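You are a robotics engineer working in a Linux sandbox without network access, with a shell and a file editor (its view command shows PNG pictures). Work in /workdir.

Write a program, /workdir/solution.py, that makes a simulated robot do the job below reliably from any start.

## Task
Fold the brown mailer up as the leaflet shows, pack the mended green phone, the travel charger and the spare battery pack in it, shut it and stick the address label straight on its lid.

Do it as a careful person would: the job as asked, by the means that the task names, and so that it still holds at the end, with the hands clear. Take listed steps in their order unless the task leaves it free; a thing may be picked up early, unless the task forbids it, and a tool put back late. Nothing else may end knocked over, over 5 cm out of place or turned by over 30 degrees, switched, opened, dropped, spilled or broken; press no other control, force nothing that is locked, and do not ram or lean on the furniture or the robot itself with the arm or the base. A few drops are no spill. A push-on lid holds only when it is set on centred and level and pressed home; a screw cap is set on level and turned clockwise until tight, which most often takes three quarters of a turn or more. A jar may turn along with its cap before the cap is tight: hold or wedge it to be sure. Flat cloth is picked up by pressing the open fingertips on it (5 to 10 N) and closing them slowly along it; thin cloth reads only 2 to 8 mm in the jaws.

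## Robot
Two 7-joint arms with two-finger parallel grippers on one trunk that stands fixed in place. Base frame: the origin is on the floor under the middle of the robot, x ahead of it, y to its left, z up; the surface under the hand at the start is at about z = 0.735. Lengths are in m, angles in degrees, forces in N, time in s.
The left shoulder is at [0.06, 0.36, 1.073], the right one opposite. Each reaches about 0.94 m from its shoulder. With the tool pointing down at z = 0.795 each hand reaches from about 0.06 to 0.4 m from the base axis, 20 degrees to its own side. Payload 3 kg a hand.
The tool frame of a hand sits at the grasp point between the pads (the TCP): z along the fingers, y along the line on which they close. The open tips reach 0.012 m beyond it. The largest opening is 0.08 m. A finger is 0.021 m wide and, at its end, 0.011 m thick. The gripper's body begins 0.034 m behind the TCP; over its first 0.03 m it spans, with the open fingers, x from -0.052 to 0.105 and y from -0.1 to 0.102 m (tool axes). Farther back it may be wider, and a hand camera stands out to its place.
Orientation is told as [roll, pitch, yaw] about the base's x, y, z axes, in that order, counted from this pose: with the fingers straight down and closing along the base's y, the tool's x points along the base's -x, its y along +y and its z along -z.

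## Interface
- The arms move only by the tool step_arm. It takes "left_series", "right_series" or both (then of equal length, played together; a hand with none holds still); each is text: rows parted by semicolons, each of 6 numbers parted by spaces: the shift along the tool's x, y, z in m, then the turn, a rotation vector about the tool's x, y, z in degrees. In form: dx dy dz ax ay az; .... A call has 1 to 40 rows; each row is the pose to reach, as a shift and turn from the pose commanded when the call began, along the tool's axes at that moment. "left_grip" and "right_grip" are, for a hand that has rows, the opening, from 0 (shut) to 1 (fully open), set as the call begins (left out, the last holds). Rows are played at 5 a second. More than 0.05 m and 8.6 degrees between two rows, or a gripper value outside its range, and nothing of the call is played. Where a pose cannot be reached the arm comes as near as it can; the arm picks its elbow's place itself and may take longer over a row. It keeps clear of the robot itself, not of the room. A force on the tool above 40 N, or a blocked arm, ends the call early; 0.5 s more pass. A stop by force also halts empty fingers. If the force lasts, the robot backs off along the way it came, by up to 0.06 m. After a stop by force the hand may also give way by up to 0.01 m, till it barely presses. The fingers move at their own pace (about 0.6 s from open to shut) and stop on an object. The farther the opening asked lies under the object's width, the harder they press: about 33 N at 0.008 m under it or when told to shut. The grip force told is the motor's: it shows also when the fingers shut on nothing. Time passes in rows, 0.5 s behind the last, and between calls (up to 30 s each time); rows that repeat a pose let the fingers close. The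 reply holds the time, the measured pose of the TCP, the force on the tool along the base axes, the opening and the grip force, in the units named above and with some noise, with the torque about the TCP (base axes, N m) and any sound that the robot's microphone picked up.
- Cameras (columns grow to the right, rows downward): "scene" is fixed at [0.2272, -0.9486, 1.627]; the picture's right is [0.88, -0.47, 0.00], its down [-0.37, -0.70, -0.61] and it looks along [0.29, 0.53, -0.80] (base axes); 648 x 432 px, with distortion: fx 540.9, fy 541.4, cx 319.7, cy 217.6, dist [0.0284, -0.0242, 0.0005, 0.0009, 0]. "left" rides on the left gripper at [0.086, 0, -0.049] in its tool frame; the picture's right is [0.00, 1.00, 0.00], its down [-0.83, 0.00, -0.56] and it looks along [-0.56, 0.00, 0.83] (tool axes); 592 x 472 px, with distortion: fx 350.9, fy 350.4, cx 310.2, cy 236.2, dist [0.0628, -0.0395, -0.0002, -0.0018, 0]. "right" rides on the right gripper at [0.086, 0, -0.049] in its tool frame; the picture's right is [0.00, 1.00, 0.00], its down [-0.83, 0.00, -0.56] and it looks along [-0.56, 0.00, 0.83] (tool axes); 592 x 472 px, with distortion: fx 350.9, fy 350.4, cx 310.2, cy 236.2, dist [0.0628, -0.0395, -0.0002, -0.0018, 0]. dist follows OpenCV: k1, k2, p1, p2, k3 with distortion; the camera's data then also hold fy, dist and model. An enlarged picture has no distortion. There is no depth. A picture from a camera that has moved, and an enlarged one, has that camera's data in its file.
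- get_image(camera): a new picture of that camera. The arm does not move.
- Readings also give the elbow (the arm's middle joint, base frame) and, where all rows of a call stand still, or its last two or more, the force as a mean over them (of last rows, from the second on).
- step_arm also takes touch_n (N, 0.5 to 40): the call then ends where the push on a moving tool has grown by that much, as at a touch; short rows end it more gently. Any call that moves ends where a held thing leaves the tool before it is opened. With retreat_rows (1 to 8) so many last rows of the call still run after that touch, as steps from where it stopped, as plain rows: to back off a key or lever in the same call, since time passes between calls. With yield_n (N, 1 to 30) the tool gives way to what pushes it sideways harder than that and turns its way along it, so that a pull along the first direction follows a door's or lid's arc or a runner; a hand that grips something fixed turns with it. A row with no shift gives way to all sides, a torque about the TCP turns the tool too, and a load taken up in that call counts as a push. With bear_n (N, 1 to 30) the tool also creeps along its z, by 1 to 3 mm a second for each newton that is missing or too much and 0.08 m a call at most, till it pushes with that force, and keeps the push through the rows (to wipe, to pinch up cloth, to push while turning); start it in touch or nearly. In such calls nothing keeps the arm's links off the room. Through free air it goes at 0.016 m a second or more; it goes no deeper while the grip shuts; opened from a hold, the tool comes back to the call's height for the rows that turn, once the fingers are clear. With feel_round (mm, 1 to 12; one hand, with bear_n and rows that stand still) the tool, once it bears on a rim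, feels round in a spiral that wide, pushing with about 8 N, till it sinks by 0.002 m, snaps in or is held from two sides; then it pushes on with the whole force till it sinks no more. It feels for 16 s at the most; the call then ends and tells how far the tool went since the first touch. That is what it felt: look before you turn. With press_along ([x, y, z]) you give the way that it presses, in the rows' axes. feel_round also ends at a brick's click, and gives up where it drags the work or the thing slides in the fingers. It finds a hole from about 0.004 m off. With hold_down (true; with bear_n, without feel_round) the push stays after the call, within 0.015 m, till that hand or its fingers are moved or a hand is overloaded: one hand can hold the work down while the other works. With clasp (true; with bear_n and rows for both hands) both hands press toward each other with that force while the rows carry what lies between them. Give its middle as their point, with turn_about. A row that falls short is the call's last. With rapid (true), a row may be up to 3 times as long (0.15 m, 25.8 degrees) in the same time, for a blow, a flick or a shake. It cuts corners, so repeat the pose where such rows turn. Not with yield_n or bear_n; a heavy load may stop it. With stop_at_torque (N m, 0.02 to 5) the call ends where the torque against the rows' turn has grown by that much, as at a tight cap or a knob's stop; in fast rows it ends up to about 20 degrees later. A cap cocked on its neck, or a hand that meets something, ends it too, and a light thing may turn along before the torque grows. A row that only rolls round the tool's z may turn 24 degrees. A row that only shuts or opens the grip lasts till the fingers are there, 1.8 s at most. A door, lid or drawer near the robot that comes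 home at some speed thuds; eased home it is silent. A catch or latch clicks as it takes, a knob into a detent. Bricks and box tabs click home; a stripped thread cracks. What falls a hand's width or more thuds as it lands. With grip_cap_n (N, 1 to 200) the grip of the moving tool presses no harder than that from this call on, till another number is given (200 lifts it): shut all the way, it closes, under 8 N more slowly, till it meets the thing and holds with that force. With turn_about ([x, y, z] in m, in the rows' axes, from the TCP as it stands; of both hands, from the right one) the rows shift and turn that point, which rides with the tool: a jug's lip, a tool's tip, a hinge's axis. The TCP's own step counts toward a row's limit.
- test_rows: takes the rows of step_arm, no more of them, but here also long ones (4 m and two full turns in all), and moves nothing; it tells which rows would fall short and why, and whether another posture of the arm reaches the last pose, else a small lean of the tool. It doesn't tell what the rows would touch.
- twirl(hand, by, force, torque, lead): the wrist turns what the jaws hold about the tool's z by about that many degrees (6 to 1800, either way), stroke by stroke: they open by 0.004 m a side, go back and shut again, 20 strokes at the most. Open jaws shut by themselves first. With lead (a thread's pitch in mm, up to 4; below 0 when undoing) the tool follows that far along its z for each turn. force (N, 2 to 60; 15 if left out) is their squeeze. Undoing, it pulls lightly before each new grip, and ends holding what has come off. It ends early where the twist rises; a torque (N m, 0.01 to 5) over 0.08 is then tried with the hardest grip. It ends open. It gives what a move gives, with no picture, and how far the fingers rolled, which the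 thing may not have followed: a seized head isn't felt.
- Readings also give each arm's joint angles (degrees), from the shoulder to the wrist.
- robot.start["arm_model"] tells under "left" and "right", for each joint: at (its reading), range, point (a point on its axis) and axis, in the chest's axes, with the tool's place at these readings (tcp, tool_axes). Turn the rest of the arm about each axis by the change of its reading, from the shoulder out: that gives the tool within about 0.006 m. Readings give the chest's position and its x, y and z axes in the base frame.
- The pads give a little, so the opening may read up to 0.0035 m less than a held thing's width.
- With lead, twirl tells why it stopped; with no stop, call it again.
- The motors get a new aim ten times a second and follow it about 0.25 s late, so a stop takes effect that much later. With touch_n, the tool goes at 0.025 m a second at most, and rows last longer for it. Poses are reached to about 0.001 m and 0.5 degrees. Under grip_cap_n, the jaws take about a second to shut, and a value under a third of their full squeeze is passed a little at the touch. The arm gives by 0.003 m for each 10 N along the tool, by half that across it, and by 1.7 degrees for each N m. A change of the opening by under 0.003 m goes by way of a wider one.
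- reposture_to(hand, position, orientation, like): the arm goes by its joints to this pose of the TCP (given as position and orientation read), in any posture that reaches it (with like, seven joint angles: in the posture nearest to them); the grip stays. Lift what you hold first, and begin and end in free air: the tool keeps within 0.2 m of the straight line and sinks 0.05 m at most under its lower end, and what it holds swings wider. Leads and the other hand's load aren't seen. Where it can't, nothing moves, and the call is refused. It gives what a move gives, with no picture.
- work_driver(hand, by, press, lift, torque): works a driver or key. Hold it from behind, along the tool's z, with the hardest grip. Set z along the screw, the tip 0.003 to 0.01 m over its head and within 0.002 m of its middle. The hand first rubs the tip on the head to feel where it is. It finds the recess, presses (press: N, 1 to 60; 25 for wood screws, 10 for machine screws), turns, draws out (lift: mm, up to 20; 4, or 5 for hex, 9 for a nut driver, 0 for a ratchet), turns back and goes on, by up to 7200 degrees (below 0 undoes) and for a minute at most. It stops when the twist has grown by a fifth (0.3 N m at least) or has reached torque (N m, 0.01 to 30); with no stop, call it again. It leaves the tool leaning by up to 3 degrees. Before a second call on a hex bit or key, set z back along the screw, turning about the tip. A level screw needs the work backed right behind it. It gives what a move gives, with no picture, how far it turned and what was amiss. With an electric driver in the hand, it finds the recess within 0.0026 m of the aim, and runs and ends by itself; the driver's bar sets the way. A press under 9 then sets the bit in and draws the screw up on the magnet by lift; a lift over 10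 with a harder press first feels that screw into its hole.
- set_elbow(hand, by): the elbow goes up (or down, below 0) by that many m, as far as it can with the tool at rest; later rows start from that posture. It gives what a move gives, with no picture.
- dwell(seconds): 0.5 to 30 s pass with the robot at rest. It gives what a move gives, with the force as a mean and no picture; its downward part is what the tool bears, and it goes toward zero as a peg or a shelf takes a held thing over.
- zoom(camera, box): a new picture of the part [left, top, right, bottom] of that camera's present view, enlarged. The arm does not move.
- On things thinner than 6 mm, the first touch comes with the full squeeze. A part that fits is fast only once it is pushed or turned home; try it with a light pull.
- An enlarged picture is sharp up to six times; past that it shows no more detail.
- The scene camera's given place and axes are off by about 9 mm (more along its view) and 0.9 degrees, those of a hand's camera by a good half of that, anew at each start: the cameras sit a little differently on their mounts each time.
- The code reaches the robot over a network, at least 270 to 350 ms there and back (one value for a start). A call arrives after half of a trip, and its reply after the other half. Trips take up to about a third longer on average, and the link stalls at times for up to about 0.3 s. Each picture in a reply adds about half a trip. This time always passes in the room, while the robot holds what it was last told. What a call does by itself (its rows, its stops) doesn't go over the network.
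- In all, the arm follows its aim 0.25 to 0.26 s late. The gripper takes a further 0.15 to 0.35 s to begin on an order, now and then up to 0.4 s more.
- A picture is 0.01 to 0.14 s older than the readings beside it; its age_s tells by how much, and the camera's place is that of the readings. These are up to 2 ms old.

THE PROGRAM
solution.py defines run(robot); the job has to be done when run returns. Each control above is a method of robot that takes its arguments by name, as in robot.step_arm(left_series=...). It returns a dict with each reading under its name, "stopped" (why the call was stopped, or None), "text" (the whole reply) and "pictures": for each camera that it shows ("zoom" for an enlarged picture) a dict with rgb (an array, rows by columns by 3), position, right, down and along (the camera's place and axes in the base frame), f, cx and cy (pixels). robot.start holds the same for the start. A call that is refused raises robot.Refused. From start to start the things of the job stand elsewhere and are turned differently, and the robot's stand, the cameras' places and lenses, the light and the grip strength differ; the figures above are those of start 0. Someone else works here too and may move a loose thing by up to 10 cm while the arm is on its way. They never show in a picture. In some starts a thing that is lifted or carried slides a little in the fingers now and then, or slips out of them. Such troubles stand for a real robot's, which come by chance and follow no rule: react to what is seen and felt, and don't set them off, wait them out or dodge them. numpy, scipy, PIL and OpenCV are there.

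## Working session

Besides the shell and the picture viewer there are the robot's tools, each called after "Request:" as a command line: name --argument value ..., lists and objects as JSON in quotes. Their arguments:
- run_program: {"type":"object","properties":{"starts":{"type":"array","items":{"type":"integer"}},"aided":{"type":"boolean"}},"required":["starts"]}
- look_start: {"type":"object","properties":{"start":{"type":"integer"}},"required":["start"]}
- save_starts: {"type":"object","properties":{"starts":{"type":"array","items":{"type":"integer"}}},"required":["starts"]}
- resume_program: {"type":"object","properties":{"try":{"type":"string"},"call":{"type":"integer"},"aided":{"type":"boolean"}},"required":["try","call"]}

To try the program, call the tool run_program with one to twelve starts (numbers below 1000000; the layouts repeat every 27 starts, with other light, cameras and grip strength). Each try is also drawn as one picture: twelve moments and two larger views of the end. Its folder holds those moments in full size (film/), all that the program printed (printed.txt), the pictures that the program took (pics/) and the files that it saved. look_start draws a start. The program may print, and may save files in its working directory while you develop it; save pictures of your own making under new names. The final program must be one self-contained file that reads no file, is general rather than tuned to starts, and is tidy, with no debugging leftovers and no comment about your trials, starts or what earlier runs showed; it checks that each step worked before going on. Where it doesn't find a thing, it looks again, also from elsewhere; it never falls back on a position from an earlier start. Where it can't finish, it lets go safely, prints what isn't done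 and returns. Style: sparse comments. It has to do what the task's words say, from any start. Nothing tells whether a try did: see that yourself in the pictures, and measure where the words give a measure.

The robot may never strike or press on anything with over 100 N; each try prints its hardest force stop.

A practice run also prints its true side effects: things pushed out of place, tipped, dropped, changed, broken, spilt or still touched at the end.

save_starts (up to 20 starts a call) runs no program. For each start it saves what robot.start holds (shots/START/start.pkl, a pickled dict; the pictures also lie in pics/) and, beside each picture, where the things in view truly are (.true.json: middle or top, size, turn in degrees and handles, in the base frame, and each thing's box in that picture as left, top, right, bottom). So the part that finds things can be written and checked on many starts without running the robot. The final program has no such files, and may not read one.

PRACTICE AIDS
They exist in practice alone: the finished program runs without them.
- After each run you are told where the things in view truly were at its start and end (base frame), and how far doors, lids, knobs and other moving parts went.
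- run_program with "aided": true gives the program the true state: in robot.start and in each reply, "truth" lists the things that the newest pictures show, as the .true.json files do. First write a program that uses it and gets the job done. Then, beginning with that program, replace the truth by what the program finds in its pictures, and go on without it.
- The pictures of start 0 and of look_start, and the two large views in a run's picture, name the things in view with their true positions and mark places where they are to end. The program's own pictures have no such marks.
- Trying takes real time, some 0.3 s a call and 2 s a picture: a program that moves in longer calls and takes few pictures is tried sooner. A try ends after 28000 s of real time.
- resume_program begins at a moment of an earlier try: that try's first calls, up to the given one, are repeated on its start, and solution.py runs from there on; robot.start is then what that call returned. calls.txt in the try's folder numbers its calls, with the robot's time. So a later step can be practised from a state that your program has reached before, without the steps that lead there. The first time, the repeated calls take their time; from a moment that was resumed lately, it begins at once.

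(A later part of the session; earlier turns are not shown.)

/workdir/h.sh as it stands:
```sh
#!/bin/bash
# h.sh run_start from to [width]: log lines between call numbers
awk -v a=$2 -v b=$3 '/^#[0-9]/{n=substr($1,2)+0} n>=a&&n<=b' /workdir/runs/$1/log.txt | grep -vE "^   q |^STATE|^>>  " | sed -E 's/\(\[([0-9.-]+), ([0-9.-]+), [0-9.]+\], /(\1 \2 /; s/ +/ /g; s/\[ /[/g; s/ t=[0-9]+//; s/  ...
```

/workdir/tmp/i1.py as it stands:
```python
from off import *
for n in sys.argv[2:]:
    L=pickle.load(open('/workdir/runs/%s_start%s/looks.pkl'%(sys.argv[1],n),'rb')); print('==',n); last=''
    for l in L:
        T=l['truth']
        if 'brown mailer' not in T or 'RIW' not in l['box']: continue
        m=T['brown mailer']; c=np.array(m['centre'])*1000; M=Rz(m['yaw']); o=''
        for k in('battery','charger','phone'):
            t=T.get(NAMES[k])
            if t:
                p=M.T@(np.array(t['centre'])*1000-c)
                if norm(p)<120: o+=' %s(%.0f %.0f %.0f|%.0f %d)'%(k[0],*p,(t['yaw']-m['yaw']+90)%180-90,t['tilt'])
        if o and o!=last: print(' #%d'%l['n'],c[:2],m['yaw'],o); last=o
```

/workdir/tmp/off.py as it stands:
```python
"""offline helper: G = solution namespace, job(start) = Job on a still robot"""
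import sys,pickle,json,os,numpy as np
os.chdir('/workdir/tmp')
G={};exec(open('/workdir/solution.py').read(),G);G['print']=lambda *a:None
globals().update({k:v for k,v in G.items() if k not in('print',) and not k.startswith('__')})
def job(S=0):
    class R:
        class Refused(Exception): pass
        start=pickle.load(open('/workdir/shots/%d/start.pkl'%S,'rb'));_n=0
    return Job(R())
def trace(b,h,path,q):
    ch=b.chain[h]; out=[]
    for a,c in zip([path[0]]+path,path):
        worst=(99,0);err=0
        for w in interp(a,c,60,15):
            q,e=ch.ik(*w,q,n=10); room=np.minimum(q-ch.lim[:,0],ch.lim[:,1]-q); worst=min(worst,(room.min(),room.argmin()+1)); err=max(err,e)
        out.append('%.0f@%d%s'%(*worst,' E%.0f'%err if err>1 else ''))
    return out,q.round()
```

```bash
cd /workdir; awk '/STEP folding the right/{f=1} f' runs/093_start10/log.txt | grep -v "STATE" | sed -E 's/ +/ /g; s/\[ /[/g; s/ t=[0-9]+//' | cut -c1-230 | tail -32; echo; ./h.sh 093_start0 100 122 140 | head -30
```

```text
#356 l [167.5 -2.5 289.9] err [-0.5 -2.5 -0.1] 0.1 F [0.5 0.7 -0.8] w 60.0 g 32 
#357 l [587.9 209.1 291.8] err [-0.1 0.2 0.3] 0.1 F [0.2 0.2 -0.3] w 60.0 g 461 
 q [-105. 44.2 125.3 148.7 -38.5 66.2 47.3] [-103.7 45.7 124. 148.3 -39.8 67.3 48.1]
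 detour [115.4 81.2 38. 2. -20.7 -28.9 -35.9 -29.7 -16.6 1.4 34.3 79.4]
#358 r [59.6 48.8 362.7] err [0.4 -0.5 1.2] 0.2 F [1.3 0.4 0.6] w 15.3 g 377 
#359 r [69.5 -1.8 361.6] err [-0.1 -0.6 0.1] 0.3 F [0.9 0.7 -0.6] w 15.3 g 366 
 q [2. -1.7 2.9 113.8 5.6 87.2 105.2] [-1.3 -1.6 6.2 113.7 5.4 87.2 105.2]
#360 r [31.9 -100.6 289.6] err [-0.1 0.3 -0.2] 0.2 F [-0.8 1. -0.4] w 15.3 g 440 
 q [-1.3 16.4 0.4 100.5 3.6 82.8 99.6] [-1.2 16.3 0.2 100.7 3.7 82.6 99.5]
#361 r [30.5 -101. 119.1] err [-1.5 -0.1 1.3] 0.2 F [1.1 0.5 -0.6] w 40.6 g 413 
#362 r [30.7 -56. 48.6] err [-1.3 -0.2 0.8] 0.2 F [-1.1 0.1 -0.8] w 40.6 g 378 
#363 r [30.6 -56.8 48.1] err [-1.4 -0.9 0.3] 0.1 F [0.4 0.4 0.5] w 2.5 g 379 
#364 r [-27.7 47.4 48.3] err [-0.3 -0.9 0.5] 0.3 F [-0.4 1.6 6.5] w 2.5 g 469 
#365 r [-75. 20. 48.2] err [-1.1 -0.4 0.4] 0.1 F [0.2 -0.4 -0.1] w 2.5 g 511 
#366 r [33.1 -56. 48.2] err [1.1 -0.2 0.4] 0.1 F [-0.2 0.1 -0.2] w 39.5 g 511 
#367 r [33.3 -99.4 118.5] err [1.3 1.4 0.7] 0.3 F [-0.1 -0.3 -0.4] w 39.5 g 560 
#368 r [33. -99.4 119.8] err [1. 1.4 -170.2] 0.3 F [0.1 -0.6 0. ] w 39.5 g 559 right hand out of reach, approached as far as the arm can: row 1 (row 1: the arm would meet the robot's body; short by 0.032 m and 0.0 degrees)
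[array([-103.6, 45.7, 123.9, 148.3, -39.8, 67.4, 48.2]), array([-95.6, 12.1, 63.4, 161.4, -66.1, -3.2, -67.4])]
>> TROUBLE out of reach
#369 r [32.9 -99.4 119.7] err [-0.1 0. -0.1] 0.6 F [-0. 0.1 0.1] w 53.5 g 559 
#370 r [32.9 -99.4 119.8] err [-0.2 17. -47. ] 0.6 F [0.5 -0.2 -0.5] w 53.5 g 559 right hand out of reach, approached as far as the arm can: row 1 (row 1: the arm would meet the robot's body; short by 0.01 m and 0.0 degrees)
[array([-103.6, 45.7, 123.9, 148.3, -39.8, 67.4, 48.2]), array([-91.7, 10.8, 59.5, 161.4, -67. , -4.7, -66.2])]
#371 r [32.9 -99.4 119.8] err [0. 0. -170.2] 0.0 F [0.4 0.4 -0.8] w 53.5 g 559 right hand out of reach, approached as far as the arm can: row 1 (row 1: the arm would meet the robot's body; short by 0.035 m and 0.0 degrees)
[array([-103.6, 45.7, 123.9, 148.3, -39.8, 67.4, 48.2]), array([-91.7, 10.8, 59.5, 161.4, -67. , -4.7, -66.2])]
#372 r [32.9 -99.5 119.8] err [-0. -0.1 -170.2] 0.0 F [0.7 -0.8 0.5] w 53.5 g 559 right hand out of reach, approached as far as the arm can: row 1 (row 1: the arm would meet the robot's body; short by 0.035 m and 0.0 degrees)
[array([-103.6, 45.7, 123.9, 148.3, -39.8, 67.4, 48.2]), array([-91.7, 10.8, 59.5, 161.4, -67. , -4.7, -66.2])]
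>> FAILED out of reach
#373 r [32.9 -99.5 119.7] err [0. 0. -0.1] 0.0 F [0.1 -0.2 -0. ] w 67.6 g 559 
#374 r [33.1 -99.6 120.6] err [0.4 17.2 -46.1] 0.0 F [-0.6 0.2 0.4] w 67.6 g 559 right hand out of reach, approached as far as the arm can: row 1 (row 1: the arm would meet the robot's body; short by 0.008 m and 0.0 degrees)
[array([-103.6, 45.7, 123.9, 148.3, -39.8, 67.4, 48.2]), array([-94. , 11. , 61.8, 161.5, -66.6, -4.3, -66.6])]
#375 r [33. -99.5 120.6] err [-0.1 0. -169.4] 0.0 F [-0.6 0.6 -0.6] w 67.6 g 559 right hand out of reach, approached as far as the arm can: row 1 (row 1: the arm would meet the robot's body; short by 0.031 m and 0.0 degrees)
[array([-103.6, 45.7, 123.9, 148.3, -39.8, 67.4, 48.2]), array([-94. , 11. , 61.8, 161.6, -66.6, -4.3, -66.6])]

 support 0.15 238
 support 0.97 226
>> SEE inspect #103 [613.7 -520.9] 50.4 err [0.4 0.1] 0.0 
 plan 5.4 ((195-47j), 1j) 220.0
#107 r [205. -27.3 13.6] err [-0.1 -0.5 1.9] 0.3 F [-1.3 -1.4 2.5] w 0.1 
#108 r [195. -61.3 13.5] err [-0. -0.5 3.3] 0.3 F [-3.5 0.7 4.9] w 0.1 
#109 r [195. -61.3 13.5] err [-0. -0.5 4.8] 0.1 F [-1.7 -0.9 7.6] w 0.1 
#110 r [195. -61.3 13.4] err [-0. -0.5 6.1] 0.1 F [-2.7 0. 11.5] w 0.1 
#111 r [206.5 -23.2 13.2] err [0.4 -1.9 5.9] 0.2 F [-1.7 -3.8 9.2] w 0.1 
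#112 r [195.2 -62.2 13.2] err [0.2 -1.9 7.1] 0.2 F [-3.7 -3.1 11.2] w 0.1 
#113 r [195.2 -62.2 13.1] err [0.2 -1.9 8.2] 0.2 F [-4.2 -2.7 13. ] w 0.1 
#114 r [195.2 -62.2 13.1] err [0.2 -1.9 9.3] 0.2 F [-2.5 -2.5 14.3] w 0.1 
#115 r [196.3 -56.6 13.6] err [-9.7 -36.2 9.8] 0.2 F [-0.9 0.2 1.8] w 13.9 stopped in row 4 (right hand): the force on the tool passed its l
#117 r [196.8 -61.3 54.5] err [-1.2 -1. -3.1] 0.1 F [-0.5 -0.1 -1. ] w 0.0 
 expect [599.1 -498.6] 64
 support 0.97 242
>> SEE inspect #121 [608.1 -508.8] 54.9 err [0.2 0.2] 0.0 
 plan 5.3 ((195-47j), 1j) 210.0
```

```bash
cd /workdir; for n in 0 1 2 5 6 7 9 13 16 18; do echo -n "$n: "; awk '/^>> STEP/{printf " |%s%s ", substr($3,1,4), substr($5,1,1); next} /^>> SEE/{b="";f=""; for(i=1;i<=NF;i++){if($i~/^BW=/)b=$i; if($i~/^FW=/)f=$i}; sub(/.*\//,"",b); sub(/.*\//,"",f); k=f "," b; if(k!=l)printf "%s ",k; l=k}' runs/093_start$n/log.txt | sed 's/.*|raisb/ /' | cut -c1-260; echo; done; grep -h "^>> lid 90" -B1 runs/093_start{1,5,6,7,9,13,18}/log.txt | grep -v "^--" | sed -E 's/ +/ /g; s/ (LFE|RFE|LBE|RBE|LOW|ROW|LWT|RWT|LIW|RIW)=-?[0-9]+//g' | cut -c1-120 | head -24
```

```text
0:   84, 84,88  |foldl 85,82 70,71  |lockl 85,85  |foldr 84,84  |lockr  |bendl  |packb 85,84  |packc  |packp 84,84  |shutl 84,85 84,91 

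1:   85, 85,86  |foldl 85,80 71,71  |lockl 84,86  |foldr 85,86 84,86  |lockr 87,85  |bendl 87,84  |packb  |packc  |packp 86,84  |shutl 86,86 86,89 84,89 90,  |sticl 90,85 

2:   85, 85,88  |foldl 85,82 69,72  |lockl 84,84  |foldr 85,84 84,84  |lockr 

5:   85, 85,86  |foldl 85,79 70,72  |lockl 84,84  |foldr 85,84 84,84  |lockr  |bendl  |packb  |packc  |packp  |shutl 84,85 ,87 84,89 84,  |sticl 84,83 

6:   85, 85,86  |foldl 85,79 69,72  |lockl 84,84  |foldr 85,84 84,84  |lockr  |bendl 84,83  |packb  |packc 84,84  |packp  |shutl ,87 84,89  |sticl 

7:   85,88  |foldl 85,79 70,70  |lockl 84,86  |foldr 84,85  |lockr 88,86  |bendl 88,84  |packb 87,84  |packc  |packp 86,84  |shutl 86,88 84,91 

9:   85, 85,86  |foldl 85,79 70,71  |lockl 85,83  |foldr 86,83 83,84  |lockr 84,84  |bendl 84,83  |packb 84,84  |packc  |packp  |shutl ,86 84,87  |sticl 

13:   84, 84,88  |foldl 85,80 70,73  |lockl 84,85  |foldr 85,85 86,85 83,84  |lockr 84,84  |bendl  |packb  |packc  |packp  |shutl 84,85 84,89 84,90  |sticl 84,89 

16:   84, 84,85  |foldl 85,80 71,69  |lockl 82,82 90,91 88,91 

18:   85, 84,87  |foldl 85,82 70,73  |lockl 85,85  |foldr  |lockr  |bendl 85,84  |packb  |packc  |packp 84,84  |shutl 84,86 84,87 84,88  |sticl 

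#723 t=1609 r [ 25.5 -31. 91.8] err [ 0.5 2.8 22.9] 3.9 F [0.9 1.2 1. ] w 39.9 g 175 touch
>> lid 90 BW=89 FW=84 L=76 RLW=93 TF=96 ([0.525, -0.345, 0.738], -86.0, 0)
#612 t=1356 r [ 24.9 -31. 87.8] err [-0.1 0.2 19. ] 2.4 F [ 2.7 -1.5 6.8] w 39.4 g 170 touch
>> lid 90 BW=89 FW=84 L=80 RLW=94 TF=94 ([0.525, -0.347, 0.738], -86.0, 0)
#614 t=1368 r [ 25.1 -32.3 73.2] err [0.1 0.5 4.3] 0.5 F [ 2.4 -1.6 13.1] w 39.2 g 165 
>> lid 90 BW=89 FW=84 L=94 RLW=93 TF=85 ([0.549, -0.35, 0.738], -85.0, 0)
#580 t=1329 r [ 24.1 -30.5 85.7] err [-0.9 -0.1 17. ] 1.5 F [-0.1 -0.7 4.4] w 39.8 g 171 touch
>> lid 90 BW=91 FW=84 L=80 RLW=93 TF=96 ([0.525, -0.347, 0.738], -86.0, 0)
#583 t=1296 r [ 25. -33.4 73.1] err [-0. -0. 4.2] 0.7 F [-1.3 -2.2 12.4] w 39.5 g 168 
>> lid 90 BW=87 FW=84 L=96 RLW=94 TF=83 ([0.518, -0.344, 0.738], -83.0, 0)
#681 t=1559 r [ 25.9 -31.6 72.9] err [0.9 0.6 4.1] 0.7 F [ 0.4 -3.8 14. ] w 39.1 g 168 
>> lid 90 BW=90 FW=84 L=93 RLW=94 TF=87 ([0.544, -0.34, 0.738], -87.0, 0)
#573 t=1290 r [ 25.5 -34. 73.1] err [0.5 0.7 4.1] 0.7 F [ 2.3 -1.6 13. ] w 39.3 g 168 
>> lid 90 BW=88 FW=84 L=94 RLW=95 TF=85 ([0.519, -0.348, 0.738], -82.0, 0)
```

```bash
cd /workdir/tmp; python3 i1.py 093 5 7 6 | grep -v "^ #[1-4]" | awk '/==/{c=0} c++<6' | cut -c1-120
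```

```text
== 5
 #537 [ 509. -340.] -85.0  b(26 -1 10|0 0) p(-3 8 25|-89 16)
 #552 [ 518. -343.] -90.0  b(27 -5 10|0 0) p(-25 1 21|-90 11)
 #593 [ 521. -346.] -87.0  b(30 -13 10|-2 0) p(-27 -4 20|88 11)
 #619 [ 525. -347.] -86.0  b(31 -14 10|-2 0) p(-27 -5 20|88 11)
 #633 [ 540. -341.] -84.0  b(41 -11 10|-3 0) p(-6 8 22|88 12)
== 7
 #507 [ 513. -340.] -85.0  b(27 1 10|-1 0) p(-28 6 21|89 11)
 #520 [ 520. -344.] -91.0  b(28 1 10|-1 0) p(-27 28 20|-89 11)
 #561 [ 525. -347.] -88.0  b(29 -4 10|-3 0) p(-28 26 20|-90 11)
 #587 [ 525. -347.] -86.0  b(30 -5 10|-3 0) p(-27 26 20|-90 11)
 #601 [ 534. -345.] -84.0  b(30 -5 10|-3 0) p(-27 26 20|89 11)
== 6
 #515 [ 538. -343.] -85.0  b(25 -0 10|1 0) c(-29 -5 12|0 0)
 #540 [ 538. -343.] -85.0  b(25 -0 10|1 0) c(-29 -6 12|0 0) p(1 7 30|89 4)
 #553 [ 546. -348.] -89.0  b(25 -8 9|-1 0) c(-30 -11 11|-1 0) p(-1 1 29|86 4)
 #594 [ 548. -349.] -87.0  b(25 -12 10|0 0) c(-30 -16 12|0 0) p(-2 -4 30|85 4)
 #622 [ 549. -350.] -85.0  b(25 -13 10|0 0) c(-31 -16 12|-1 0) p(-2 -4 30|84 4)
```

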